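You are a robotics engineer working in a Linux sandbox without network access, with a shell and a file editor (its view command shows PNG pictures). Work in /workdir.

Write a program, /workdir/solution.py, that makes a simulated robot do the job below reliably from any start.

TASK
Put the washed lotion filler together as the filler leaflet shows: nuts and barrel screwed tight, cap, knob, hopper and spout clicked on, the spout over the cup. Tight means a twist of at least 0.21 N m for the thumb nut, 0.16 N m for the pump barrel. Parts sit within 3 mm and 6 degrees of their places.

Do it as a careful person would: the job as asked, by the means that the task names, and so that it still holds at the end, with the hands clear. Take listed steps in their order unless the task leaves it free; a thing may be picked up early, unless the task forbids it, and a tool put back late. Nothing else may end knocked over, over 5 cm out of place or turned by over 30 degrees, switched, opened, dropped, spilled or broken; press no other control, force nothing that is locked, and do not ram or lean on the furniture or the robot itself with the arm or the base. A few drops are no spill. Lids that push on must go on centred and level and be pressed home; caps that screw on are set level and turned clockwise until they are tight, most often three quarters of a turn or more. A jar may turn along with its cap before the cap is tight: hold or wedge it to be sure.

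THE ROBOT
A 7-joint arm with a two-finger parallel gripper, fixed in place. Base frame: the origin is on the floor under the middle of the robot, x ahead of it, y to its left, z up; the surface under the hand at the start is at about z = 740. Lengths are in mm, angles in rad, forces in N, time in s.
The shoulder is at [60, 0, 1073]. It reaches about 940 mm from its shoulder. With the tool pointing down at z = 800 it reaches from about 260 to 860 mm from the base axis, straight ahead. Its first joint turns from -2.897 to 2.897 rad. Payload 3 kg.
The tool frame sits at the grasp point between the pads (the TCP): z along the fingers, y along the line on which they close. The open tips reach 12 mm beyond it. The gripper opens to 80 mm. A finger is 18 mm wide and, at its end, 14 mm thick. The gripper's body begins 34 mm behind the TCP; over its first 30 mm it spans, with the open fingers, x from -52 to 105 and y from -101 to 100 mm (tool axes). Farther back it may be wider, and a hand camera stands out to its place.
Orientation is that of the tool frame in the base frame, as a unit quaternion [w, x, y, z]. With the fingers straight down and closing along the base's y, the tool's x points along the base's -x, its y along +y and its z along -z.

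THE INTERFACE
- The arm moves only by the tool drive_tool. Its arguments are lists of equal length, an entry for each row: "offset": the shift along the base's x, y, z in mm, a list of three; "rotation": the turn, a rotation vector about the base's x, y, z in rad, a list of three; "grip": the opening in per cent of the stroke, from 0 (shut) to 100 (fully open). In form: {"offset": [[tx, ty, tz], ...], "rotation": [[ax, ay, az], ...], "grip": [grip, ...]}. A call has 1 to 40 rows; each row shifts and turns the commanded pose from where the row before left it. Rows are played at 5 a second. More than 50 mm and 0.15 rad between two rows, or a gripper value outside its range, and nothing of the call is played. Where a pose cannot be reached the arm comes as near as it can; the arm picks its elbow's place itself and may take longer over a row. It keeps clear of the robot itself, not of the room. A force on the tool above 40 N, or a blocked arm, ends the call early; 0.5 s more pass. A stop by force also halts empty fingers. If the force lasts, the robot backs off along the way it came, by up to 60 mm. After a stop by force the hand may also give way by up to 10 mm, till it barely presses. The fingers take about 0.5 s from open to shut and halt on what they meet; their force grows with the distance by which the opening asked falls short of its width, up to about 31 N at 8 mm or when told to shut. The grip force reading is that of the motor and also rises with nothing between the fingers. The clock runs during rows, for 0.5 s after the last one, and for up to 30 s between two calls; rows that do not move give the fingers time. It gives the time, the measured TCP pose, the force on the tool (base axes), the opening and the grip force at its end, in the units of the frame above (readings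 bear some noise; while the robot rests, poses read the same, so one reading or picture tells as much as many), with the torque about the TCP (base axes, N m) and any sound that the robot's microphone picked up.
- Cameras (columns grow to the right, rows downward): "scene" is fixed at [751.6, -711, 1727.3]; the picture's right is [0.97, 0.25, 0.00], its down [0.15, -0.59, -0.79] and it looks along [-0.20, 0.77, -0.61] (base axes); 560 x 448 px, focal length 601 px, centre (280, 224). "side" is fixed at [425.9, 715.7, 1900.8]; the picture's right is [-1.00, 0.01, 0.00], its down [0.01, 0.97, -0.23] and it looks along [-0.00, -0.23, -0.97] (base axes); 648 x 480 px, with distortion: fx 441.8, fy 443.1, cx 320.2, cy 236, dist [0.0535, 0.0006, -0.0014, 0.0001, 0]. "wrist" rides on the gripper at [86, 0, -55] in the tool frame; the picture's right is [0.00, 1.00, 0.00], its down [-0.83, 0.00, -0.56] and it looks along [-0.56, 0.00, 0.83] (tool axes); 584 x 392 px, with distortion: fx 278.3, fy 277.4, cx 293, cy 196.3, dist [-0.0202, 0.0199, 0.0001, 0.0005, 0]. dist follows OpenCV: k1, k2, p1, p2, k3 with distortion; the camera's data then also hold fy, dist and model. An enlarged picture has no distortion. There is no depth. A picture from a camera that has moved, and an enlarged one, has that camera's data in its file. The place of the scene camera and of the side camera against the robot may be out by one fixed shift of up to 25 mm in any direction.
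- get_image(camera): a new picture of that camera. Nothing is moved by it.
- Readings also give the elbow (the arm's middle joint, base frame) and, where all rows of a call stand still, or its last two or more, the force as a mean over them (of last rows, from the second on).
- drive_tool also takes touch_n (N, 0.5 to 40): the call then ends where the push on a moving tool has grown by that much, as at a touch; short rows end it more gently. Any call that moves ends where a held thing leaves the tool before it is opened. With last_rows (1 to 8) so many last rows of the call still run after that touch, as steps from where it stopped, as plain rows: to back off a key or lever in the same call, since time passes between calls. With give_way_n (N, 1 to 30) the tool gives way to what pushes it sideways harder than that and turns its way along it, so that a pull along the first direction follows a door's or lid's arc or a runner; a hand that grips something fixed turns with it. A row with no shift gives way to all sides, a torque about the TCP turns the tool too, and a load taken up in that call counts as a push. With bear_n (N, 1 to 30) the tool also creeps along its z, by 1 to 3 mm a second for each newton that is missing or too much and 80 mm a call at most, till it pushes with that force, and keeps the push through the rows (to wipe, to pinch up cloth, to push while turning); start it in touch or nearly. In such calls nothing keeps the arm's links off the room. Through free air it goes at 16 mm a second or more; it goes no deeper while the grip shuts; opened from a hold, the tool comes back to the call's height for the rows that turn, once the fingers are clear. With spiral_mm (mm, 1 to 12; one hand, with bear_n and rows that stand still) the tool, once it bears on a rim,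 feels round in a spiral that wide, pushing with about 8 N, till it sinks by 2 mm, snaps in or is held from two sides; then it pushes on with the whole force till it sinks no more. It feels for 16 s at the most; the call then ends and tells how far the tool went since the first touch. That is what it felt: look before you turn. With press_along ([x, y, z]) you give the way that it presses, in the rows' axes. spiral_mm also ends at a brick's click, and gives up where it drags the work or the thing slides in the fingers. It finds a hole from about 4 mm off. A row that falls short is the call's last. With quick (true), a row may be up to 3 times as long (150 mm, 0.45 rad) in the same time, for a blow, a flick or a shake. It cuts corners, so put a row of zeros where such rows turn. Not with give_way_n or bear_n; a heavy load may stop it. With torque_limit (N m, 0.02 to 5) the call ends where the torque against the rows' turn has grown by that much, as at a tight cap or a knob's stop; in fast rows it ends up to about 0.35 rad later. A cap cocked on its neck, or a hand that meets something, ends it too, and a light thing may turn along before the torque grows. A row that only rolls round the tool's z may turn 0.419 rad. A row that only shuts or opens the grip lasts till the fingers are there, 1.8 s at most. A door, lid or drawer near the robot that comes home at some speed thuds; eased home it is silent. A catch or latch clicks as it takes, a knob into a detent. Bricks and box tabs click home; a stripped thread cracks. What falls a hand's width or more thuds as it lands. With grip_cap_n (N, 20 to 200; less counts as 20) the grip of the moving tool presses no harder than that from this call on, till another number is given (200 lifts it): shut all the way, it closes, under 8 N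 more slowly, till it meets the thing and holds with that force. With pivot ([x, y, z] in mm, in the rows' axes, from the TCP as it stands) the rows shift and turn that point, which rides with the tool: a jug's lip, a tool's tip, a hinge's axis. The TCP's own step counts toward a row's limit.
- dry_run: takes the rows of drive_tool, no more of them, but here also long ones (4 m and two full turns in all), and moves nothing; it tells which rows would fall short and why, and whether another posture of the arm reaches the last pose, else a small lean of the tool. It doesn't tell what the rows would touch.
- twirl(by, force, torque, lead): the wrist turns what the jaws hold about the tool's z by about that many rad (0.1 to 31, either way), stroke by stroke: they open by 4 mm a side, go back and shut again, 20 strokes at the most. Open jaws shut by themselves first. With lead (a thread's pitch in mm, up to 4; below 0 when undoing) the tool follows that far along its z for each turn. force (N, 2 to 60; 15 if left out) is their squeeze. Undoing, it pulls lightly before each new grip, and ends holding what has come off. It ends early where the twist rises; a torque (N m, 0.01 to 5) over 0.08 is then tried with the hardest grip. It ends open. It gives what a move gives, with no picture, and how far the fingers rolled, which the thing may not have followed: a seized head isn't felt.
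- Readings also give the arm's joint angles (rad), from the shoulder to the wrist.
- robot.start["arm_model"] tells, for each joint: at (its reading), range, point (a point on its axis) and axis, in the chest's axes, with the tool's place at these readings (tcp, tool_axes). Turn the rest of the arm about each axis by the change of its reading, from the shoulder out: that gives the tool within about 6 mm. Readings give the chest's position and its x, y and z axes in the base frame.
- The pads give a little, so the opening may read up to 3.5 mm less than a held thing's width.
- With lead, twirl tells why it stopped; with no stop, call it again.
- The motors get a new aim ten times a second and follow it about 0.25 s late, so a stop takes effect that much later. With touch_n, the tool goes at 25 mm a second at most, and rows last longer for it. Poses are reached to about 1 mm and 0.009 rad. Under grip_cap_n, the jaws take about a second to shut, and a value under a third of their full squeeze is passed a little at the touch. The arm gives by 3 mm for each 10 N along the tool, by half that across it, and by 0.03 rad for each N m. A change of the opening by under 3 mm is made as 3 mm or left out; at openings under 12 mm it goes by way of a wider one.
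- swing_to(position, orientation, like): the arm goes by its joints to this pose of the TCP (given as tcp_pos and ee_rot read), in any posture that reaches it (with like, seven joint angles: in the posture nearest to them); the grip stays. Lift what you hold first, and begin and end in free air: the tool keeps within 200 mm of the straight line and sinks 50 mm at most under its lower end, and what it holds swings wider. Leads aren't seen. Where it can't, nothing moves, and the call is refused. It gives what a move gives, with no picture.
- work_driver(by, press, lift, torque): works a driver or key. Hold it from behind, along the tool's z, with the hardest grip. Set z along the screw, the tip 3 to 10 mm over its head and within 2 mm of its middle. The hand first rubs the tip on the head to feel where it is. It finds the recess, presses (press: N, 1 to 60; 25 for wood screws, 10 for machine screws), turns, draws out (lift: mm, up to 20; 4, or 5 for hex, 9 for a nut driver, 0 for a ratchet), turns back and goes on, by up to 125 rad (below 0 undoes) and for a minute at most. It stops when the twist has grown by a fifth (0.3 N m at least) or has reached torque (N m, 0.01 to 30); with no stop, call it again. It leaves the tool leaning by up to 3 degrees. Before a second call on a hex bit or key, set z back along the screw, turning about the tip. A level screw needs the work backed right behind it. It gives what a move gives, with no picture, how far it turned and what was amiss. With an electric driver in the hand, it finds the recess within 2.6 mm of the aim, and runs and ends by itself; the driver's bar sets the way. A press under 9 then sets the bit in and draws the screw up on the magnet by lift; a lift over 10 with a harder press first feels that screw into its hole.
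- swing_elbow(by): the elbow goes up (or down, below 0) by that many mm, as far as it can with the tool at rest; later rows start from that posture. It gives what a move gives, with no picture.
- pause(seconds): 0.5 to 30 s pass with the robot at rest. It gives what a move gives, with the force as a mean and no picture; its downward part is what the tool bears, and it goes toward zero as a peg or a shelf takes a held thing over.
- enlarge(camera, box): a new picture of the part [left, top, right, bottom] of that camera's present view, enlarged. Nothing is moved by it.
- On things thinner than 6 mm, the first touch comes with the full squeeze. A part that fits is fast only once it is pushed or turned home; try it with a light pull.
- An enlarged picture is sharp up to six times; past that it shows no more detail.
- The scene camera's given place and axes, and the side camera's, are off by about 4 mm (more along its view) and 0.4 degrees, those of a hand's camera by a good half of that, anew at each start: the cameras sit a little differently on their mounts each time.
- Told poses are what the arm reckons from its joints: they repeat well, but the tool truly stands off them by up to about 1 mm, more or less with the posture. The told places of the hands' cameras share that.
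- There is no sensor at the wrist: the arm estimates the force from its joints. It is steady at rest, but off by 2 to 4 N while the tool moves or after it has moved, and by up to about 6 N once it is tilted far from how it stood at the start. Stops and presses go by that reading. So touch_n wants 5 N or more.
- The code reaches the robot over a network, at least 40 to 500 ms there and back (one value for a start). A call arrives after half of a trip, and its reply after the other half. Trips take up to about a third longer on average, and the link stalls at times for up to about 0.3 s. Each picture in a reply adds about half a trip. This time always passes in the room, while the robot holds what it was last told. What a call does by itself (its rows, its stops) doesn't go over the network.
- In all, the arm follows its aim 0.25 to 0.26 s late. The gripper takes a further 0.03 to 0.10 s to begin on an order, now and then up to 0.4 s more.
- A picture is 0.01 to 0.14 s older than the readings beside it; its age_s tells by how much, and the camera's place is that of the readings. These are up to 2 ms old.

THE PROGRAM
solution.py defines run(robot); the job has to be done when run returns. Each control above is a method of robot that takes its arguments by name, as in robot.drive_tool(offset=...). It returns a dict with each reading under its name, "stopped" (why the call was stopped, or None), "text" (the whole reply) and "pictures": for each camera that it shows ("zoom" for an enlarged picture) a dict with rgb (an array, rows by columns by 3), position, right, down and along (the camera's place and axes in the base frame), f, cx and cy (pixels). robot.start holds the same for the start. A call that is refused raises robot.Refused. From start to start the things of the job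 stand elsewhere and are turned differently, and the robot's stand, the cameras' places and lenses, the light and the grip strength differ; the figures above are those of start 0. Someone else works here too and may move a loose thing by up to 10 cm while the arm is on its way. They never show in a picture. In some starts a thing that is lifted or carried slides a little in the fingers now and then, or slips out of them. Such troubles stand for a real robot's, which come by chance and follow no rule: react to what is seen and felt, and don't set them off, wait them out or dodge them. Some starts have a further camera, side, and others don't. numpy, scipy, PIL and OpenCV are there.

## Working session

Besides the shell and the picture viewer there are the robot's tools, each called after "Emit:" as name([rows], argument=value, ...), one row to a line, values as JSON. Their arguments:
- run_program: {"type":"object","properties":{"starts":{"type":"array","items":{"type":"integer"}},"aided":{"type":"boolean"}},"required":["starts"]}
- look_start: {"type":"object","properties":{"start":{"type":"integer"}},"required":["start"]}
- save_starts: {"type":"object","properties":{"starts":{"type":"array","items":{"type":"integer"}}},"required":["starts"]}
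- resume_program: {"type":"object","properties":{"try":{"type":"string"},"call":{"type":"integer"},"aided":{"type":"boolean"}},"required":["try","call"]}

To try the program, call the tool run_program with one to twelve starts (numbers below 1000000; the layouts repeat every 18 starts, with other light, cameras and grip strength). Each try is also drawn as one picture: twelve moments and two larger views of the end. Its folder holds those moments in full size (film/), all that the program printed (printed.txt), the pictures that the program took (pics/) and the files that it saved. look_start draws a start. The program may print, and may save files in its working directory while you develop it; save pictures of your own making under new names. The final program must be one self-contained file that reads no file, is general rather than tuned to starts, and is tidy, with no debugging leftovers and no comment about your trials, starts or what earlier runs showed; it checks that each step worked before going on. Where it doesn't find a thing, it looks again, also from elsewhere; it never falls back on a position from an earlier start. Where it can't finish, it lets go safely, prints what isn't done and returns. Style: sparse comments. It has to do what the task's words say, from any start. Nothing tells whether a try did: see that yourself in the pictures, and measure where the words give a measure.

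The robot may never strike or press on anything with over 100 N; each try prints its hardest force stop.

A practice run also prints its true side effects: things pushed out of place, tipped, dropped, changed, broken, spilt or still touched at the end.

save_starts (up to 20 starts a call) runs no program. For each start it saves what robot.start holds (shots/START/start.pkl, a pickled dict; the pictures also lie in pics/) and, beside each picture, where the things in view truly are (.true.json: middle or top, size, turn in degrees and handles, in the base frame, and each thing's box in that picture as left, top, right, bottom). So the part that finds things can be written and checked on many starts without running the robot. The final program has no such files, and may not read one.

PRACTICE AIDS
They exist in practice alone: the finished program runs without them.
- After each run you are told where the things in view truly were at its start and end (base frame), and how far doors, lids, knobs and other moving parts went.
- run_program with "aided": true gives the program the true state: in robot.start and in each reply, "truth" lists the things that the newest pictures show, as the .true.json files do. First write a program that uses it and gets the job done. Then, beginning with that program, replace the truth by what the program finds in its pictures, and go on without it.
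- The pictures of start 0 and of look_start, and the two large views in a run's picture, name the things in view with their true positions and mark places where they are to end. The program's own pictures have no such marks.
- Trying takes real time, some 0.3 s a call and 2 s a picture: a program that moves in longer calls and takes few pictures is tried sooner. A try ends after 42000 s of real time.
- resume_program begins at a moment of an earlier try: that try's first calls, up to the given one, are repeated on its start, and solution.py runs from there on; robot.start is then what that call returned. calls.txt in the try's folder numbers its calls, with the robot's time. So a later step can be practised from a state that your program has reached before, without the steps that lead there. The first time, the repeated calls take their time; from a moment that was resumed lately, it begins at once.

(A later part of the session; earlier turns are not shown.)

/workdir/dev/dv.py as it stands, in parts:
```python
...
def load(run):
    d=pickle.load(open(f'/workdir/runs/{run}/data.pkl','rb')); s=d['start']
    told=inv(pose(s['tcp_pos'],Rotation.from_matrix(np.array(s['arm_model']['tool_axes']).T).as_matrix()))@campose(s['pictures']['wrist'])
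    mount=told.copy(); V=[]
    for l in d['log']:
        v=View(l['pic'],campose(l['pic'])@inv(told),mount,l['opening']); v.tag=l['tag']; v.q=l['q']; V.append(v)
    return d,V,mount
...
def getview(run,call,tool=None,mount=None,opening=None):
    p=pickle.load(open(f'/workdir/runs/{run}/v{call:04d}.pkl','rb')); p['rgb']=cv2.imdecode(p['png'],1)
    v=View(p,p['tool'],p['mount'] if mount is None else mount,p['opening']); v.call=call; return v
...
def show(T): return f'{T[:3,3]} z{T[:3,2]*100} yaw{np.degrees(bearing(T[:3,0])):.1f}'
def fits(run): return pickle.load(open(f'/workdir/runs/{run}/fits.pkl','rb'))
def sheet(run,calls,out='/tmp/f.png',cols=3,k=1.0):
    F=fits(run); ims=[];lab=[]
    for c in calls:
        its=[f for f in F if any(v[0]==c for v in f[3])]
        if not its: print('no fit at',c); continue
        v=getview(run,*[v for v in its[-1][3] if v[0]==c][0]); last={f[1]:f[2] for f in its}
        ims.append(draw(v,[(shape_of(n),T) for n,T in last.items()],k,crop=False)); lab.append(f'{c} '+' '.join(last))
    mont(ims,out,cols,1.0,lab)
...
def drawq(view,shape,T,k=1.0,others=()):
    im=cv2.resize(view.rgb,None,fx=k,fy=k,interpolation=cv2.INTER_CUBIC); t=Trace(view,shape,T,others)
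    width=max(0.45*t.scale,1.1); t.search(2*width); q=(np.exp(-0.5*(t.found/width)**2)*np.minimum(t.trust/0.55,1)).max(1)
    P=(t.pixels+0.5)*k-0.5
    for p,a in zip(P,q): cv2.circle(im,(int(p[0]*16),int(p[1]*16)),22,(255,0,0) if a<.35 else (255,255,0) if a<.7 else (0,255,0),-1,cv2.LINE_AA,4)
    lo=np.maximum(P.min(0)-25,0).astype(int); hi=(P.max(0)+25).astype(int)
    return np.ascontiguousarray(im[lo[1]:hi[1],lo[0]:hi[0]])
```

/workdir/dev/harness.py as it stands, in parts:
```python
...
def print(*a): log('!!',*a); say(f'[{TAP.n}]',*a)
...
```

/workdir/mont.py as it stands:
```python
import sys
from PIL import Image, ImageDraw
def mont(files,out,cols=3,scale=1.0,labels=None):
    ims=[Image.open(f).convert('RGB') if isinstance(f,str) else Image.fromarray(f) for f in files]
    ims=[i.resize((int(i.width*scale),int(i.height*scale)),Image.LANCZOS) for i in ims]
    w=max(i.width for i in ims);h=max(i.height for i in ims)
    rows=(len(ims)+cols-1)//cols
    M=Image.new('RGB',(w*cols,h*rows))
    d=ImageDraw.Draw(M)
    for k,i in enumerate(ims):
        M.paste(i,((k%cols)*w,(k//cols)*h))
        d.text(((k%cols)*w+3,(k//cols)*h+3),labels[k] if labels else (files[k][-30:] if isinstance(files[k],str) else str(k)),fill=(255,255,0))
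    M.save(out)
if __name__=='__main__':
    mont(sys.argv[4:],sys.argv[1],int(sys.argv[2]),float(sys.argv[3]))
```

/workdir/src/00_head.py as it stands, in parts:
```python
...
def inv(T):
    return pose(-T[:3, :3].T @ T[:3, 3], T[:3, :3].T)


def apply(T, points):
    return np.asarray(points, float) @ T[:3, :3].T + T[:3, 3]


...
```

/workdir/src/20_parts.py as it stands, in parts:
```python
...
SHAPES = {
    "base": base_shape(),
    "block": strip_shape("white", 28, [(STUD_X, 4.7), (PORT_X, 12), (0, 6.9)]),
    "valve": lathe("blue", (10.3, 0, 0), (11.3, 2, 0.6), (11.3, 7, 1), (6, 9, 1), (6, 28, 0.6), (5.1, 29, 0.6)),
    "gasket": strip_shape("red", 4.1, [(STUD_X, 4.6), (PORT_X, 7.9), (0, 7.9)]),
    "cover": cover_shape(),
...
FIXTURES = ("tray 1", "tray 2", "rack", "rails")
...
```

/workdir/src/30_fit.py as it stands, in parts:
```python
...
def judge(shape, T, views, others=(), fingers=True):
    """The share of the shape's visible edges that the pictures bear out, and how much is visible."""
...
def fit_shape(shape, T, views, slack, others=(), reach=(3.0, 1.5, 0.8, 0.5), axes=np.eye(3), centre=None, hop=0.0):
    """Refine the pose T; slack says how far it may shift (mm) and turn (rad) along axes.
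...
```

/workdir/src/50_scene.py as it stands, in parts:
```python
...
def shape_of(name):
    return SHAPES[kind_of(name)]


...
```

```bash
cd /workdir && cat dev/build.py dev/dv.py dev/diag.py; ls dev; cat dev/dev_*.py 2>/dev/null | head -120
```

```text
"""python3 dev/build.py final | devfile [run=FOLDER step=NAME once=1 stop=NAME]"""
import sys,glob,pickle,base64,zlib,os,re
os.chdir('/workdir')
opt=dict(a.split('=',1) for a in sys.argv[2:])
src=[open(f).read() for f in sorted(glob.glob('src/*.py'))]
text='\n\n'.join(s.rstrip('\n')+'\n' for s in src)
if sys.argv[1]=='final':
    text=''.join(l for l in text.splitlines(True) if not l.rstrip().endswith('#dev'))
else:
    state=None
    if 'run' in opt:
        state=pickle.load(open(f'runs/{opt["run"]}/marks.pkl','rb'))[opt['step']]
        print('resume try',opt['run'],'call',pickle.loads(zlib.decompress(state))['call'])
    text+='\n\nSTATE=%r\n'%(base64.b64encode(state) if state else None)
    text+=open('dev/harness.py').read()+f'\nONCE={int(opt.get("once",0))}; STOP={opt.get("stop")!r}\n'+open(f'dev/{sys.argv[1]}.py').read()
open('solution.py','w').write(text)
compile(text,'solution.py','exec'); print(len(text.splitlines()),'lines')
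import sys,glob,pickle,json,os
sys.path.insert(0,'/workdir')
from mont import mont
for f in sorted(glob.glob('/workdir/src/*.py')): exec(compile(open(f).read(),f,'exec'))
np.set_printoptions(precision=2,suppress=True,linewidth=200)
def campose(p): return pose(p['position'],Rotation.from_matrix(np.array([p['right'],p['down'],p['along']]).T).as_matrix())
def load(run):
    d=pickle.load(open(f'/workdir/runs/{run}/data.pkl','rb')); s=d['start']
    told=inv(pose(s['tcp_pos'],Rotation.from_matrix(np.array(s['arm_model']['tool_axes']).T).as_matrix()))@campose(s['pictures']['wrist'])
    mount=told.copy(); V=[]
    for l in d['log']:
        v=View(l['pic'],campose(l['pic'])@inv(told),mount,l['opening']); v.tag=l['tag']; v.q=l['q']; V.append(v)
    return d,V,mount
def tpose(t):
    T=pose(t['centre'],rot(EZ*np.radians(t['yaw']))); T[2,3]=t['foot_top_z'][0]; return T
def draw(view,items,k=1.0,others=(),crop=True,fingers=True):
    im=cv2.resize(view.rgb,None,fx=k,fy=k,interpolation=cv2.INTER_CUBIC); P=[]
    for shape,T in items:
        t=Trace(view,shape,T,others,fingers)
        for p in (t.pixels+0.5)*k-0.5: cv2.circle(im,(int(p[0]*16),int(p[1]*16)),14,(255,0,255),-1,cv2.LINE_AA,4); P.append(p)
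    if crop and P:
        P=np.array(P); lo=np.maximum(P.min(0)-25,0).astype(int); hi=(P.max(0)+25).astype(int); im=im[lo[1]:hi[1],lo[0]:hi[0]]
    return np.ascontiguousarray(im)
def getview(run,call,tool=None,mount=None,opening=None):
    p=pickle.load(open(f'/workdir/runs/{run}/v{call:04d}.pkl','rb')); p['rgb']=cv2.imdecode(p['png'],1)
    v=View(p,p['tool'],p['mount'] if mount is None else mount,p['opening']); v.call=call; return v
def log(*a): pass
def record(*a): pass
def show(T): return f'{T[:3,3]} z{T[:3,2]*100} yaw{np.degrees(bearing(T[:3,0])):.1f}'
def fits(run): return pickle.load(open(f'/workdir/runs/{run}/fits.pkl','rb'))
def sheet(run,calls,out='/tmp/f.png',cols=3,k=1.0):
    F=fits(run); ims=[];lab=[]
    for c in calls:
        its=[f for f in F if any(v[0]==c for v in f[3])]
        if not its: print('no fit at',c); continue
        v=getview(run,*[v for v in its[-1][3] if v[0]==c][0]); last={f[1]:f[2] for f in its}
        ims.append(draw(v,[(shape_of(n),T) for n,T in last.items()],k,crop=False)); lab.append(f'{c} '+' '.join(last))
    mont(ims,out,cols,1.0,lab)
def load2(run):
    d=pickle.load(open(f'/workdir/runs/{run}/data.pkl','rb')); mount=d['told'].copy()
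    return d,{k:[getview(run,c,mount=mount) for c in v] for k,v in d['tags'].items()},mount
RUNS=sorted(os.path.basename(os.path.dirname(f)) for f in glob.glob('/workdir/runs/02[2-4]_*/data.pkl'))
NAMES={'filler base':'base','valve block':'block','check valve':'valve','port cover':'cover','thumb nut':'nut','pump barrel':'barrel','barrel cap':'cap','dose collar':'collar','plunger knob':'knob','drip cup':'cup','hopper lid':'lid'}
VERBOSE=False
def drawq(view,shape,T,k=1.0,others=()):
    im=cv2.resize(view.rgb,None,fx=k,fy=k,interpolation=cv2.INTER_CUBIC); t=Trace(view,shape,T,others)
    width=max(0.45*t.scale,1.1); t.search(2*width); q=(np.exp(-0.5*(t.found/width)**2)*np.minimum(t.trust/0.55,1)).max(1)
    P=(t.pixels+0.5)*k-0.5
    for p,a in zip(P,q): cv2.circle(im,(int(p[0]*16),int(p[1]*16)),22,(255,0,0) if a<.35 else (255,255,0) if a<.7 else (0,255,0),-1,cv2.LINE_AA,4)
    lo=np.maximum(P.min(0)-25,0).astype(int); hi=(P.max(0)+25).astype(int)
    return np.ascontiguousarray(im[lo[1]:hi[1],lo[0]:hi[0]])
__name__='x'; exec(open('/workdir/dev/plantest.py').read())
import zlib
def frommark(run,step):
    m=pickle.loads(zlib.decompress(pickle.load(open(f'/workdir/runs/{run}/marks.pkl','rb'))[step]))
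    arm=FakeArm(); arm.chain=Chain(m['start']); arm.mount=m['arm']['mount']; sc=Scene(); vars(sc).update(m['scene']); sc.built=m['worker'].get('built',sc.built); arm.tool=m['tool']; arm.joints=m['joints']
    return arm,sc,Planner(arm,sc),[s for s in STEPS if s.name==step][0]
def upto(run,name):
    if run not in S: return frommark(run,name)
    arm,sc,pl=setup(run)
    for st in STEPS:
        if st.name==name: return arm,sc,pl,st
        sc.build_in(st.name,st.seat,0)
def diag(run,name,where='here',top=8,flt=lambda h:True,put={}):
    arm,sc,pl,st=upto(run,name); sc.places.update(put); site=Site(sc.places[name],rise=15.) if where=='here' else st.seat if where=='seat' else where; T=site.at(sc,site.rest); rows=[]
    clouds={n:sc.cloud([n]) for n in sc.places if n!=name}; clouds['fence']=sc.fence; allp=np.vstack(list(clouds.values()))
    for h in holds(kind_of(name)):
        if not flt(h): continue
        for s in spins_of(kind_of(name),T):
            t=T@s@h.T; e=ease(t)
            if not e: continue
            way=np.array([t,shifted(t,EZ*(site.rise-site.rest+20))]+[backed(t,d) for d in (25,50,75)]); q,r=arm.chain.solve(way); op=h.openings[-1][0]; fb=finger_boxes(round(op))
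            hand=min((min(HAND_BOXES.distance(c,w) for w in way),n) for n,c in clouds.items()); fw=min((min(fb.distance(c,w) for w in way),n) for n,c in clouds.items())
            tips=apply(t,fb.corners); fl=3*(tips[:,2]-sc.floor(tips)).min(); low=apply(t,HAND_BOXES.corners)[:,2].min()-TRAY; ar=pl.arm_room(q,allp).min(); stretch=arm.chain.stretch(t)
            rows.append((min(hand[0]/3,low/3,ar/3,fw[0]/.8,fl/.8,r.min()*30+1,(723-stretch)/3,3)+e*.5,f'p{h.T[:3,3].round()} w{h.width:.0f} tz{t[:3,2]} ease {e:.2f} reach {r.min():.2f} st {stretch:.0f} arm {ar:.0f} low {low:.0f} hand ({hand[1]} {hand[0]:.0f}) fing ({fw[1]} {fw[0]:.1f}) floor {fl:.1f}'))
    print(run,name,where,show(T),len(rows))
    for r in sorted(rows,key=lambda r:-r[0])[:top]: print('   ',r[1])
def lying(p,z): z=unit(z); return pose(p,np.c_[EZ,np.cross(z,EZ),z])
brief.py
build.py
c2.py
collect.py
diag.py
dims.py
drop.py
dv.py
falltest.py
findtest.py
handfit.py
harness.py
job.py
layouts.py
lib1.py
lib2.py
mkscenes.py
mounts.pkl
mounts2.pkl
p.sh
plantest.py
pushtest.py
scenes.pkl
sheet.py
slidetest.py
spoutstat.py
stripstat.py
sub.py
topview.py
x0.py
x1.py
x2.py
x3.py
x4.py
x5.py
```

```bash
cd /workdir && export OMP_NUM_THREADS=1 && cat dev/harness.py dev/job.py && cat dev/stripstat.py && python3 - <<'E'
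exec(open('dev/dv.py').read())
F=fits('049_start143')
for f in F[:8]: print(f[0],f[1],show(f[2]),[v[0] for v in f[3]])
sheet('049_start143',[v[0] for v in F[3][3]],'/tmp/f.png',cols=2)
E
```

```text
import pickle,base64,zlib,sys,time,json,io,traceback
np.set_printoptions(precision=2,suppress=True,linewidth=200)
STATE=pickle.loads(zlib.decompress(base64.b64decode(STATE))) if STATE else None
NAMES={'filler base':'base','valve block':'block','check valve':'valve','port cover':'cover','thumb nut':'nut','pump barrel':'barrel','barrel cap':'cap','dose collar':'collar','plunger knob':'knob','drip cup':'cup','hopper lid':'lid'}
class Tap:
    def __init__(self,robot):
        self.r=robot; self.n=STATE['call'] if STATE else 0; self.Refused=robot.Refused; self.start=dict(robot.start); self.clock=0; self.truth=robot.start.get('truth')
        if STATE:
            for k,v in STATE['start'].items(): self.start[k]=v
    def __getattr__(self,name):
        def f(**k):
            self.n+=1
            out=getattr(self.r,name)(**k)
            self.clock=out.get('clock',self.clock)
            if 'joint angles' in out: JOINTS.append((self.n,name,out['joint angles']))
            if out.get('truth'): self.truth=out['truth']
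            st=out.get('stopped') or ''
            if st and 'as much as was asked' not in st or 'heard' in out or name=='drive_tool' and set(out)-set(SKIP)-PLAIN or 'bear_n' in k:
                log('   >',name,{a:b for a,b in k.items() if a not in('offset','rotation','grip')},'|',' '.join(l for l in out['text'].split('\n') if l.split(':')[0] not in SKIP)[:420])
            return out
        return f
SKIP=('clock','tcp_pos','ee_rot','joint angles','elbow','chest position','chest axes','grasp_force','truth',"joints allow a turn about the tool's z of",'stops so far','ft_torque')
PLAIN={'stopped','text','ft_force','mean force','ft_torque','opening','pictures'}
LAG=False; VERBOSE=False; ONCE=False; TAP=None; MARKS={}; JOINTS=[]; FITS=[]; LOG=open('log.txt','w'); say=print
def log(*a): say(f'[{TAP.n} {TAP.clock:.0f}s]',*a,file=LOG,flush=True)
def print(*a): log('!!',*a); say(f'[{TAP.n}]',*a)
def show(T):
    return f'{T[:3,3]} z{T[:3,2]*100} yaw{np.degrees(bearing(T[:3,0])):.1f}'
def record(tag,name,T,views):
    FITS.append((tag,name,T.copy(),[(v.call,v.tool,v.mount.copy(),v.opening) for v in views]))
def mark(w,step):
    s=TAP.start; lens=s['pictures']['wrist']
    keep={k:s[k] for k in('arm_model','chest position','chest axes','tcp_pos')}
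    keep['pictures']={'wrist':{**lens,'rgb':np.zeros(lens['rgb'].shape,np.uint8)}}
    plain=lambda o:{k:v for k,v in vars(o).items() if k not in('arm','scene','chain','robot','reading','planner','lens','hold','grasp','origin')}
    MARKS[step]=zlib.compress(pickle.dumps(dict(call=TAP.n,step=step,start=keep,worker=plain(w),scene=plain(w.scene),arm=plain(w.arm),joints=w.arm.joints,tool=w.arm.tool)))
    log('== mark',step,f'cpu {time.process_time():.0f}'); dump()
def dump():
    pickle.dump(JOINTS,open('joints.pkl','wb'))
    pickle.dump(MARKS,open('marks.pkl','wb')); pickle.dump(FITS,open('fits.pkl','wb'))
def restore(w,robot):
    for k in('worker','scene','arm'): vars(w if k=='worker' else getattr(w,k)).update(STATE[k])
    w.arm.reading=robot.start
    if 'built' in STATE['worker']: w.scene.built=STATE['worker']['built']
    if 'tcp_pos' not in robot.start: w.arm.rows([],rest=1)
def tell(*names):
    for t in TAP.truth or []:
        n=NAMES.get(t['name'],t['name'])
        if n in names: log('   truth',n,t['centre'],t['foot_top_z'],'yaw',t['yaw'],'tilt',t['tilt'],{k:v for k,v in t.items() if k not in('name','centre','size','yaw','tilt','foot_top_z','box')} or '')
def keep_view(view,picture):
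    view.call=TAP.n
    pickle.dump(dict(f=picture['f'],cx=picture['cx'],cy=picture['cy'],png=cv2.imencode('.jpg',view.rgb,[cv2.IMWRITE_JPEG_QUALITY,97,cv2.IMWRITE_JPEG_SAMPLING_FACTOR,cv2.IMWRITE_JPEG_SAMPLING_FACTOR_444])[1],tool=view.tool,mount=view.mount.copy(),opening=view.opening),open(f'v{TAP.n:04d}.pkl','wb'))
_init,_ready,_carry=Job.__init__,Job.get_ready,Job.carry_out
LABELS=[s.name+('b' if any(t.name==s.name for t in STEPS[:k]) else '') for k,s in enumerate(STEPS)]
def ready(self):
    if STATE:
        restore(self,TAP.r)
        if isinstance(self.scene.built,list): self.scene.built={s.name:(s.seat.target,s.seat.local) for s in STEPS if s.name in self.scene.built}
    else: _ready(self)
def carry(self,step):
    k=STEPS.index(step)
    if STATE and k<LABELS.index(STATE['step']): return
    mark(self,LABELS[k])
    if LABELS[k]==STOP: raise Failed('dev stop')
    _carry(self,step)
Job.get_ready,Job.carry_out=ready,carry
_run=run
def run(robot):
    global TAP
    TAP=Tap(robot)
    try: _run(TAP)
    except Exception: log(traceback.format_exc()); raise
    finally: dump(); say('end',TAP.n,'calls',round(TAP.clock),'s, cpu',round(time.process_time()))
import glob,re,sys,numpy as np
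num=lambda s:[float(x) for x in re.findall(r'-?\d+\.?\d*(?:e-?\d+)?',s)]
want=sys.argv[1]
for d in sorted(sum((glob.glob(f'/workdir/runs/{p}*_start*') for p in sys.argv[2:]),[])):
    try: L=open(d+'/log.txt').read().split('\n')
    except: continue
    step='';out=[]
    for l in L:
        if '== mark' in l: step=l.split('== mark')[1].split('cpu')[0].strip()
        if step!=want: continue
        if 'DROP' in l: out.append('DROP'); break
        if 'plan '+want in l and ' seat ' in l and 'array' in l: v=num(l.split('array')[1]); out.append(f'x{v[0]:.0f} z{v[2]:.0f} l{v[3]}')
        if ' target ' in l: v=num(l.split('moved')[1]); out.append(f'T({v[0]:.1f} {v[1]:.1f} {v[2]:.1f}) s{v[4]:.2f}/{v[5]:.2f}')
        if 'sink gap' in l: v=num(l.split('gap')[1]); out.append(f'g{v[0]:.1f}({v[1]:.1f} {v[2]:.1f})')
        if 'confirm' in l: v=num(l.split('confirm '+want)[1]); out.append(f'C({v[0]:.1f} {v[1]:.1f} {v[2]:.1f} p{v[4]:.1f} y{v[5]:.1f})')
    if out: print(d.split('/')[-1].replace('_start','/'),int(d.split('start')[1])%18,' '.join(out)[:150])
fit block [239.83 812.63 743.01] z[  0.   0. 100.] yaw122.6 [36]
fit block [239.83 812.25 743.19] z[  0.26   0.71 100.  ] yaw122.6 [36, 38]
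hand block [240.22 811.92 778.84] z[  0.13   0.53 100.  ] yaw122.6 [43]
fit base [305.81 520.62 739.61] z[  0.   0. 100.] yaw-132.4 [46, 48]
hand block [336.45 493.43 836.82] z[ -0.05   0.06 100.  ] yaw47.8 [50]
hand block [337.3  497.16 830.27] z[ 1.08  0.82 99.99] yaw47.8 [59]
fit base [306.01 521.   739.77] z[  0.   0. 100.] yaw-132.4 [63, 65]
hand block [334.77 494.53 836.19] z[  0.09   0.39 100.  ] yaw47.8 [67]
```

View /tmp/f.png

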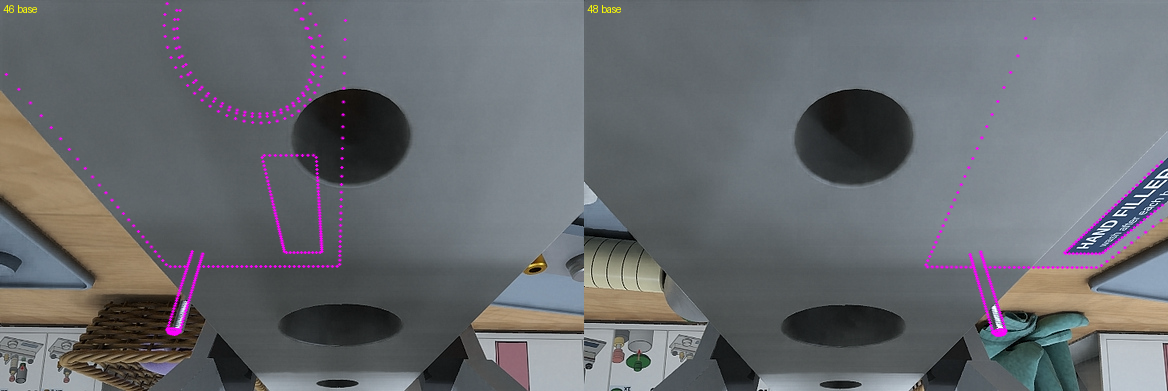

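```bash
cd /workdir && export OMP_NUM_THREADS=1 && python3 dev/stripstat.py block 04 | tail -45; python3 - <<'E'
exec(open('dev/dv.py').read())
import zlib
F=fits('049_start143')
m=pickle.loads(zlib.decompress(pickle.load(open(f'/workdir/runs/049_start143/marks.pkl','rb'))['block']))
T0=m['scene']['places']['base']; T1=F[3][2]
print(show(T0),show(T1))
V=[getview('049_start143',*v) for v in F[3][3]]
hv=getview('049_start143',*F[2][3][0]); grip=inv(hv.tool)@F[2][2]
ims=[]
for v in V:
    v.loads=[(SHAPES['block'],grip)]
for T in (T0,T1):
    print(vars(judge(SHAPES['base'],T,V)))
    for v in V: ims.append(drawq(v,SHAPES['base'],T,2.0))
mont(ims,'/tmp/f.png',2,1.0,['old','old','new','new'])
E
```

```text
040/112 4 x0 z28 l0.0 T(0.9 -0.3 0.5) s0.84/0.43 g-0.3(-0.2 0.4) C(-0.6 -0.1 -0.2 p-0.0 y0.1)
040/116 8 x0 z25 l0.46 T(-1.0 1.6 -0.5) s0.82/0.44 g-1.1(-0.5 0.3) C(0.0 0.4 -0.6 p0.0 y-0.1)
041/108 0 x0 z22 l0.0 T(-1.3 0.7 -0.4) s0.89/0.18 g41.6(0.5 -0.2) g41.6(0.6 -0.0) g-0.9(1.0 0.8) C(0.6 0.6 -0.4 p-0.3 y0.1)
041/109 1 x-18 z24 l0.33 T(0.5 -1.3 -0.6) s0.84/0.12 g-0.4(0.6 0.3) C(-0.8 -0.1 -0.3 p0.1 y-0.0)
041/110 2 x0 z22 l0.0 DROP
041/111 3 x0 z22 l0.0 T(-0.7 0.7 -0.5) s0.85/0.39 g41.3(0.6 0.1) g-0.6(0.3 0.3) C(0.2 0.1 -0.2 p-0.1 y0.0)
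041/113 5 x0 z22 l0.0 T(0.0 -0.9 0.5) s0.81/0.42 g-0.2(0.1 0.7) C(-0.8 -0.3 -0.2 p0.1 y0.1)
041/114 6 x0 z25 l0.46 T(-0.1 0.3 0.1) s0.90/0.44 g-0.6(0.1 0.4) C(0.3 -0.1 -0.5 p0.1 y0.1)
041/115 7 x0 z25 l0.6 T(-0.9 0.1 -0.3) s0.92/0.42 g-0.3(0.2 -0.5) C(0.5 -0.1 -0.3 p0.1 y0.0)
041/117 9 x-18 z31 l0.6 x0 z25 l0.46 T(0.3 -0.1 -0.9) s0.85/0.46 g0.1(0.1 -0.1) C(-0.3 0.1 0.2 p-0.0 y-0.0)
041/120 12 x0 z22 l0.0 x0 z22 l0.0 x0 z22 l0.0 T(-0.1 -0.1 -0.3) s0.83/0.36 g-0.1(0.2 0.0) C(0.3 0.3 -0.0 p-0.1 y-0.2)
041/122 14 x0 z22 l0.0 T(0.4 -0.2 -0.1) s0.90/0.16 g0.1(-0.0 0.7) C(-0.0 0.1 -0.1 p-0.1 y-0.2)
041/124 16 x0 z28 l0.0 T(-1.6 0.5 -0.5) s0.80/0.44 g-0.7(0.3 0.1) C(0.6 0.1 -0.5 p-0.4 y0.0)
041/125 17 x-18 z24 l0.33 T(-0.6 1.9 0.0) s0.76/0.06 g-0.1(-0.1 0.2) C(-0.2 -0.4 -0.3 p-0.1 y-0.0)
042/120 12 x0 z22 l0.0 T(-0.3 0.2 -0.1) s0.84/0.43 g-0.0(0.2 -0.1) C(0.2 0.2 -0.4 p-0.1 y-0.1)
043/126 0 x0 z22 l0.0 T(0.6 0.1 0.6) s0.77/0.42 g-0.6(-0.2 0.8) C(-0.5 0.3 -0.5 p-0.3 y0.2)
043/127 1 x-18 z24 l0.33 T(-0.6 0.7 -0.3) s0.86/0.18 g-0.6(0.1 0.6) C(-0.5 -0.4 -0.1 p0.1 y0.2)
043/128 2 x0 z22 l0.0 T(0.3 0.5 0.2) s0.87/0.42 g-0.7(-0.1 -0.4) C(0.8 -0.6 -0.7 p-0.1 y0.1)
043/129 3 x0 z22 l0.0 T(0.1 0.8 0.0) s0.82/0.36 g-0.8(-0.0 0.1) C(0.3 0.1 -0.8 p-0.1 y-0.0)
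043/130 4 x0 z28 l0.0 T(-0.4 0.9 -0.2) s0.91/0.21 g0.2(-0.0 0.3) C(-0.1 0.1 0.4 p-0.3 y-0.1)
043/131 5 x0 z22 l0.0 T(0.8 0.4 0.1) s0.79/0.43 g-0.1(-0.2 0.4) C(-0.4 -0.0 -0.2 p-0.2 y-0.1)
043/132 6 x0 z25 l0.46 T(1.1 0.2 0.0) s0.89/0.46 g35.2(-0.2 0.6) g35.3(-0.2 0.6) g-0.3(-0.6 0.3) C(-0.9 0.5 -0.7 p-0.0 y0.0)
043/133 7 x0 z25 l0.6 T(-0.8 -0.1 -0.4) s0.93/0.42 g-0.6(0.3 -0.0) C(-0.2 -0.1 -0.8 p0.2 y-0.1)
043/134 8 x0 z25 l0.46 T(0.1 0.9 -0.1) s0.84/0.45 g41.3(-0.5 0.3) g40.7(-0.4 0.3) g-0.6(0.1 -0.4) C(-0.8 -0.1 -0.3 p0.2 y-0.1)
043/135 9 x-18 z31 l0.6 x0 z25 l0.46 T(-1.1 1.6 -1.0) s0.88/0.45 g0.1(0.0 1.1) C(-0.9 -0.5 0.1 p-0.2 y0.1)
043/136 10 x0 z31 l0.6 T(-1.2 2.1 0.2) s0.87/0.42 g-0.1(-0.5 0.3) C(-0.2 -0.1 -0.2 p-0.2 y-0.1)
043/137 11 x18 z24 l0.33 T(-0.8 0.8 -0.4) s0.93/0.35 g-0.3(-0.2 0.1) C(0.2 -0.1 -0.2 p-0.4 y0.1)
048/129 3 x0 z22 l0.0 T(-0.5 1.1 0.1) s0.80/0.37 g-1.4(-0.1 0.5) C(-0.2 0.2 -0.9 p-0.1 y0.1)
048/135 9 x-18 z31 l0.6 x0 z25 l0.46 T(-1.1 1.9 -0.8) s0.87/0.45 g-0.6(-0.1 -0.7) C(0.8 -0.1 -0.1 p-0.2 y0.1)
049/128 2 x0 z22 l0.0 T(0.1 0.7 -0.1) s0.86/0.43 g-0.5(0.5 0.4) C(0.3 0.6 -0.2 p-0.1 y0.1)
049/130 4 x0 z28 l0.0 T(-0.5 0.3 0.1) s0.89/0.19 g0.6(0.3 0.3) C(-0.1 -0.0 0.1 p-0.3 y-0.2)
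049/138 12 x0 z22 l0.0 T(-0.6 1.2 -0.3) s0.86/0.44 g-0.7(0.2 0.7) C(-0.3 0.4 -0.1 p-0.4 y0.3)
049/139 13 x0 z22 l0.0 T(-0.1 -0.8 -0.3) s0.83/0.35 g0.0(0.3 0.2) C(0.2 -0.1 0.1 p0.1 y-0.2)
049/140 14 x0 z22 l0.0 T(0.3 0.0 -0.3) s0.84/0.41 g36.0(0.3 1.0) g-0.0(0.3 1.2) C(-0.5 0.5 0.3 p-0.2 y0.0)
049/141 15 x0 z22 l0.0 x0 z22 l0.0 T(2.2 -0.4 -0.2) s0.79/0.42 g37.1(-0.4 -0.2) g-1.1(-0.1 -0.4) C(0.5 0.2 -0.9 p-0.1 y0.0)
049/142 16 x0 z28 l0.0 T(0.8 -0.5 -0.4) s0.89/0.21 g-0.7(0.5 -0.1) C(0.3 0.4 -0.3 p-0.0 y-0.0)
049/143 17 x-18 z24 l0.33 T(-0.3 -3.5 -0.3) s0.73/0.10 g63.3(0.4 0.1) g63.3(0.4 0.4) g40.6(2.0 3.5) T(0.2 0.4 0.2) s0.74/0.09 g63.1(0.4 0.8) g63.2(0.6 0.3) g40.0
049/144 0 x0 z22 l0.0 T(0.5 0.8 -0.2) s0.87/0.15 g0.1(-0.2 0.2) C(0.0 0.4 -0.4 p-0.1 y-0.2)
049/145 1 x-18 z24 l0.33 T(0.2 0.8 0.1) s0.83/0.09 g0.2(0.4 0.2) C(-0.4 0.0 -0.2 p-0.1 y0.0)
049/146 2 x0 z22 l0.0 T(1.3 0.6 1.3) s0.76/0.43 g-1.3(0.1 0.0) C(-0.3 -0.2 -1.1 p0.0 y0.2)
049/147 3 x0 z22 l0.0 T(-0.7 1.0 -0.2) s0.80/0.40 g40.8(0.3 0.1) g34.4(0.0 0.7) g1.6(-0.7 1.1) C(0.5 -0.0 -0.7 p-0.2 y0.1)
[306.15 524.09 739.88] z[  0.   0. 100.] yaw-132.4 [305.81 520.62 739.61] z[  0.   0. 100.] yaw-132.4
{'T': array([[ -0.67,   0.74,   0.  , 306.15],
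       [ -0.74,  -0.67,   0.  , 524.09],
       [  0.  ,   0.  ,   1.  , 739.88],
       [  0.  ,   0.  ,   0.  ,   1.  ]]), 'score': np.float64(0.35421428796938415), 'seen': np.float64(0.10570174811093108)}
{'T': array([[ -0.67,   0.74,   0.  , 305.81],
       [ -0.74,  -0.67,   0.  , 520.62],
       [  0.  ,   0.  ,   1.  , 739.61],
       [  0.  ,   0.  ,   0.  ,   1.  ]]), 'score': np.float64(0.7305381364789281), 'seen': np.float64(0.10213817661748767)}
```

View /tmp/f.png

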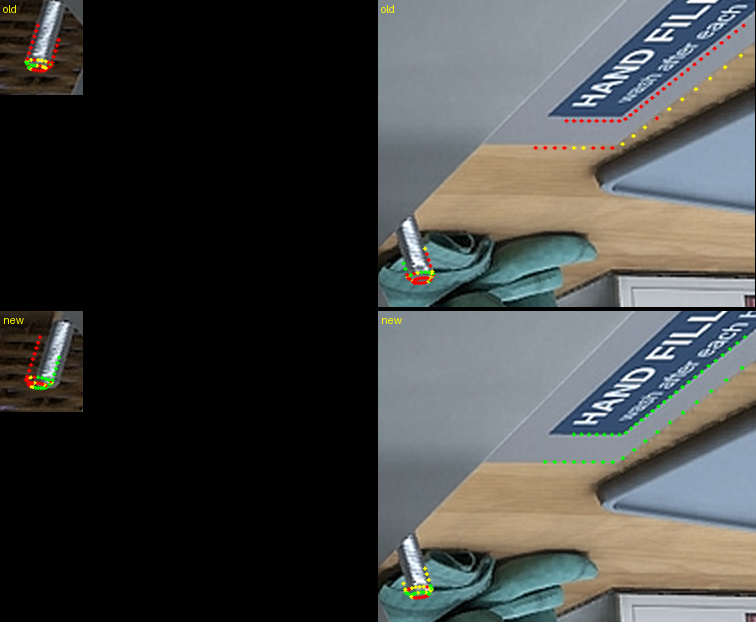

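```bash
cd /workdir && export OMP_NUM_THREADS=1 && cat > dev/aimtest.py <<'E'
exec(open('/workdir/dev/dv.py').read())
import zlib
rows=[]
for d in sorted(glob.glob('/workdir/runs/04[139]_*')):
    run=os.path.basename(d)
    try: F=fits(run); m=pickle.loads(zlib.decompress(pickle.load(open(d+'/marks.pkl','rb'))['block']))
    except Exception as e: continue
    k=[i for i,f in enumerate(F) if f[1]=='base']
    if not k: continue
    k=k[0]; h=F[k-1]
    if h[0]!='hand' or h[1]!='block': continue
    c=[f for f in F[k:] if f[0]=='fit' and f[1]=='block']
    T0=m['scene']['places']['base']
    true=c[0][2][:2,3] if '143' not in run else apply(F[k][2],[0,40,0])[:2]+[1.5,3.2]
    V=[getview(run,*v) for v in F[k][3]]; hv=getview(run,*h[3][0]); grip=inv(hv.tool)@h[2]
    for v in V: v.loads=[(SHAPES['block'],grip)]
    others=[(shape_of(n),T) for n,T in m['scene']['places'].items() if n not in('base','block',*FIXTURES)]
    err=lambda T:np.linalg.norm(apply(T,[0,40,0])[:2]-true)
    out=[err(T0),err(F[k][2])]; txt=''
    for slack in [(2,2,1,0,0,.01),(2,2,2,0,0,.01),(1,1,2,0,0,.005),(.6,.6,2,0,0,.004)]:
        f=fit_shape(SHAPES['base'],T0,V,slack,others,hop=2.5); out.append(err(f.T)); txt+=f' | {out[-1]:.1f} dz{f.T[2,3]-T0[2,3]:+.1f} s{f.score:.2f}'
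    print(run[:3]+run[9:],f'seen {f.seen:.2f} survey {out[0]:.1f} used {out[1]:.1f}',txt); rows.append(out)
R=np.array(rows); print(np.sqrt((R**2).mean(0)),R.max(0))
E
python3 dev/aimtest.py
```

```text
041108 seen 0.17 survey 0.8 used 0.9  | 0.9 dz-0.4 s0.89 | 0.9 dz-0.6 s0.88 | 0.9 dz-0.4 s0.88 | 1.0 dz-0.2 s0.86
041109 seen 0.12 survey 1.4 used 0.8  | 0.8 dz-0.6 s0.84 | 0.8 dz-0.7 s0.86 | 0.9 dz-0.8 s0.84 | 1.1 dz-0.9 s0.80
041110 seen 0.44 survey 0.8 used 0.5  | 0.5 dz+0.1 s0.78 | 0.5 dz+0.1 s0.78 | 0.5 dz+0.1 s0.78 | 0.5 dz+0.1 s0.78
041111 seen 0.39 survey 0.9 used 0.2  | 0.2 dz-0.5 s0.84 | 0.2 dz-0.5 s0.84 | 0.1 dz-0.5 s0.84 | 0.2 dz-0.4 s0.82
041113 seen 0.42 survey 0.2 used 0.9  | 0.9 dz+0.5 s0.81 | 0.9 dz+0.5 s0.81 | 0.9 dz+0.5 s0.81 | 0.8 dz+0.5 s0.81
041114 seen 0.44 survey 0.6 used 0.3  | 0.3 dz+0.1 s0.90 | 0.3 dz+0.1 s0.90 | 0.4 dz+0.1 s0.90 | 0.4 dz+0.0 s0.90
041115 seen 0.42 survey 0.8 used 0.5  | 0.5 dz-0.3 s0.92 | 0.5 dz-0.3 s0.92 | 0.5 dz-0.3 s0.92 | 0.5 dz-0.2 s0.92
041117 seen 0.46 survey 0.5 used 0.3  | 0.3 dz-0.9 s0.85 | 0.4 dz-1.1 s0.84 | 0.4 dz-1.1 s0.85 | 0.4 dz-1.1 s0.85
041120 seen 0.36 survey 0.3 used 0.5  | 0.4 dz-0.4 s0.83 | 0.5 dz-0.5 s0.83 | 0.4 dz-0.5 s0.83 | 0.4 dz-0.4 s0.83
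041122 seen 0.16 survey 0.5 used 0.1  | 0.1 dz-0.1 s0.90 | 0.1 dz-0.2 s0.90 | 0.1 dz-0.2 s0.91 | 0.1 dz-0.2 s0.91
041124 seen 0.44 survey 1.1 used 0.6  | 0.6 dz-0.5 s0.80 | 0.6 dz-0.5 s0.80 | 0.6 dz-0.5 s0.80 | 0.5 dz-0.4 s0.79
041125 seen 0.07 survey 2.5 used 0.4  | 1.5 dz+0.3 s0.74 | 2.0 dz+0.7 s0.72 | 2.4 dz+1.1 s0.72 | 2.4 dz+1.1 s0.72
043126 seen 0.42 survey 0.8 used 0.6  | 0.6 dz+0.6 s0.77 | 0.5 dz+0.7 s0.77 | 0.5 dz+0.7 s0.77 | 0.5 dz+0.6 s0.77
043127 seen 0.18 survey 1.3 used 0.7  | 0.7 dz-0.3 s0.86 | 0.6 dz-0.4 s0.86 | 0.6 dz-0.3 s0.87 | 0.8 dz-0.2 s0.86
043128 seen 0.42 survey 0.6 used 1.0  | 1.0 dz+0.2 s0.87 | 1.0 dz+0.3 s0.87 | 1.0 dz+0.3 s0.87 | 0.9 dz+0.2 s0.86
043129 seen 0.36 survey 0.8 used 0.3  | 0.3 dz+0.0 s0.82 | 0.3 dz+0.0 s0.82 | 0.3 dz-0.0 s0.81 | 0.3 dz-0.0 s0.81
043130 seen 0.21 survey 1.3 used 0.2  | 0.2 dz-0.2 s0.91 | 0.1 dz-0.2 s0.91 | 0.5 dz+0.0 s0.91 | 0.8 dz+0.2 s0.89
043131 seen 0.43 survey 1.1 used 0.4  | 0.4 dz+0.1 s0.79 | 0.4 dz+0.1 s0.79 | 0.4 dz+0.1 s0.79 | 0.5 dz+0.0 s0.79
043132 seen 0.46 survey 0.3 used 1.1  | 1.1 dz+0.0 s0.89 | 1.1 dz+0.0 s0.89 | 1.0 dz+0.1 s0.88 | 0.8 dz+0.1 s0.87
043133 seen 0.42 survey 1.1 used 0.3  | 0.3 dz-0.4 s0.93 | 0.3 dz-0.4 s0.93 | 0.3 dz-0.4 s0.93 | 0.4 dz-0.3 s0.93
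043134 seen 0.45 survey 0.2 used 0.8  | 0.8 dz-0.1 s0.84 | 0.8 dz-0.2 s0.84 | 0.7 dz-0.2 s0.84 | 0.7 dz-0.2 s0.84
043135 seen 0.45 survey 2.6 used 1.0  | 1.0 dz-1.0 s0.88 | 1.0 dz-1.2 s0.88 | 1.0 dz-1.0 s0.88 | 1.2 dz-0.6 s0.86
043136 seen 0.42 survey 2.6 used 0.2  | 0.2 dz+0.2 s0.87 | 0.3 dz+0.4 s0.88 | 0.3 dz+0.0 s0.87 | 0.8 dz-0.4 s0.80
043137 seen 0.35 survey 1.3 used 0.2  | 0.3 dz-0.4 s0.93 | 0.3 dz-0.4 s0.93 | 0.2 dz-0.3 s0.93 | 0.3 dz-0.2 s0.93
049128 seen 0.43 survey 1.2 used 0.6  | 0.6 dz-0.1 s0.86 | 0.6 dz-0.1 s0.86 | 0.7 dz-0.1 s0.86 | 0.7 dz-0.1 s0.86
049130 seen 0.20 survey 0.7 used 0.1  | 0.1 dz+0.1 s0.89 | 0.1 dz+0.1 s0.89 | 0.2 dz+0.2 s0.89 | 0.2 dz+0.3 s0.89
049138 seen 0.43 survey 1.9 used 0.5  | 0.5 dz-0.3 s0.86 | 0.5 dz-0.3 s0.86 | 0.6 dz-0.3 s0.86 | 0.8 dz-0.4 s0.83
049139 seen 0.35 survey 0.6 used 0.2  | 0.2 dz-0.3 s0.83 | 0.2 dz-0.3 s0.83 | 0.2 dz-0.3 s0.83 | 0.1 dz-0.3 s0.83
049140 seen 0.41 survey 0.9 used 0.8  | 0.8 dz-0.3 s0.84 | 0.8 dz-0.3 s0.84 | 0.8 dz-0.3 s0.84 | 0.8 dz-0.3 s0.84
049141 seen 0.42 survey 1.6 used 0.6  | 0.6 dz-0.2 s0.79 | 0.6 dz-0.2 s0.79 | 0.5 dz-0.3 s0.78 | 0.5 dz-0.4 s0.70
049142 seen 0.21 survey 1.3 used 0.5  | 0.5 dz-0.4 s0.89 | 0.8 dz-1.1 s0.90 | 0.6 dz-0.9 s0.90 | 0.5 dz-0.8 s0.89
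049143 seen 0.10 survey 1.2 used 3.5  | 2.0 dz-1.0 s0.71 | 1.7 dz-1.2 s0.71 | 1.3 dz-1.5 s0.68 | 1.2 dz-1.5 s0.68
049144 seen 0.15 survey 1.3 used 0.4  | 0.4 dz-0.2 s0.88 | 0.3 dz-0.3 s0.88 | 0.7 dz-0.1 s0.86 | 0.9 dz+0.0 s0.85
049145 seen 0.09 survey 1.2 used 0.4  | 0.4 dz+0.1 s0.83 | 0.4 dz+0.2 s0.84 | 0.8 dz+0.3 s0.82 | 1.1 dz+0.4 s0.79
049146 seen 0.43 survey 1.2 used 0.3  | 0.3 dz+1.3 s0.75 | 0.3 dz+1.4 s0.76 | 0.4 dz+1.3 s0.76 | 0.5 dz+1.2 s0.74
049147 seen 0.40 survey 0.9 used 0.5  | 0.5 dz-0.2 s0.80 | 0.5 dz-0.2 s0.80 | 0.3 dz-0.2 s0.80 | 0.1 dz-0.2 s0.77
[1.22 0.81 0.7  0.72 0.74 0.79] [2.64 3.53 2.02 2.01 2.39 2.44]
```

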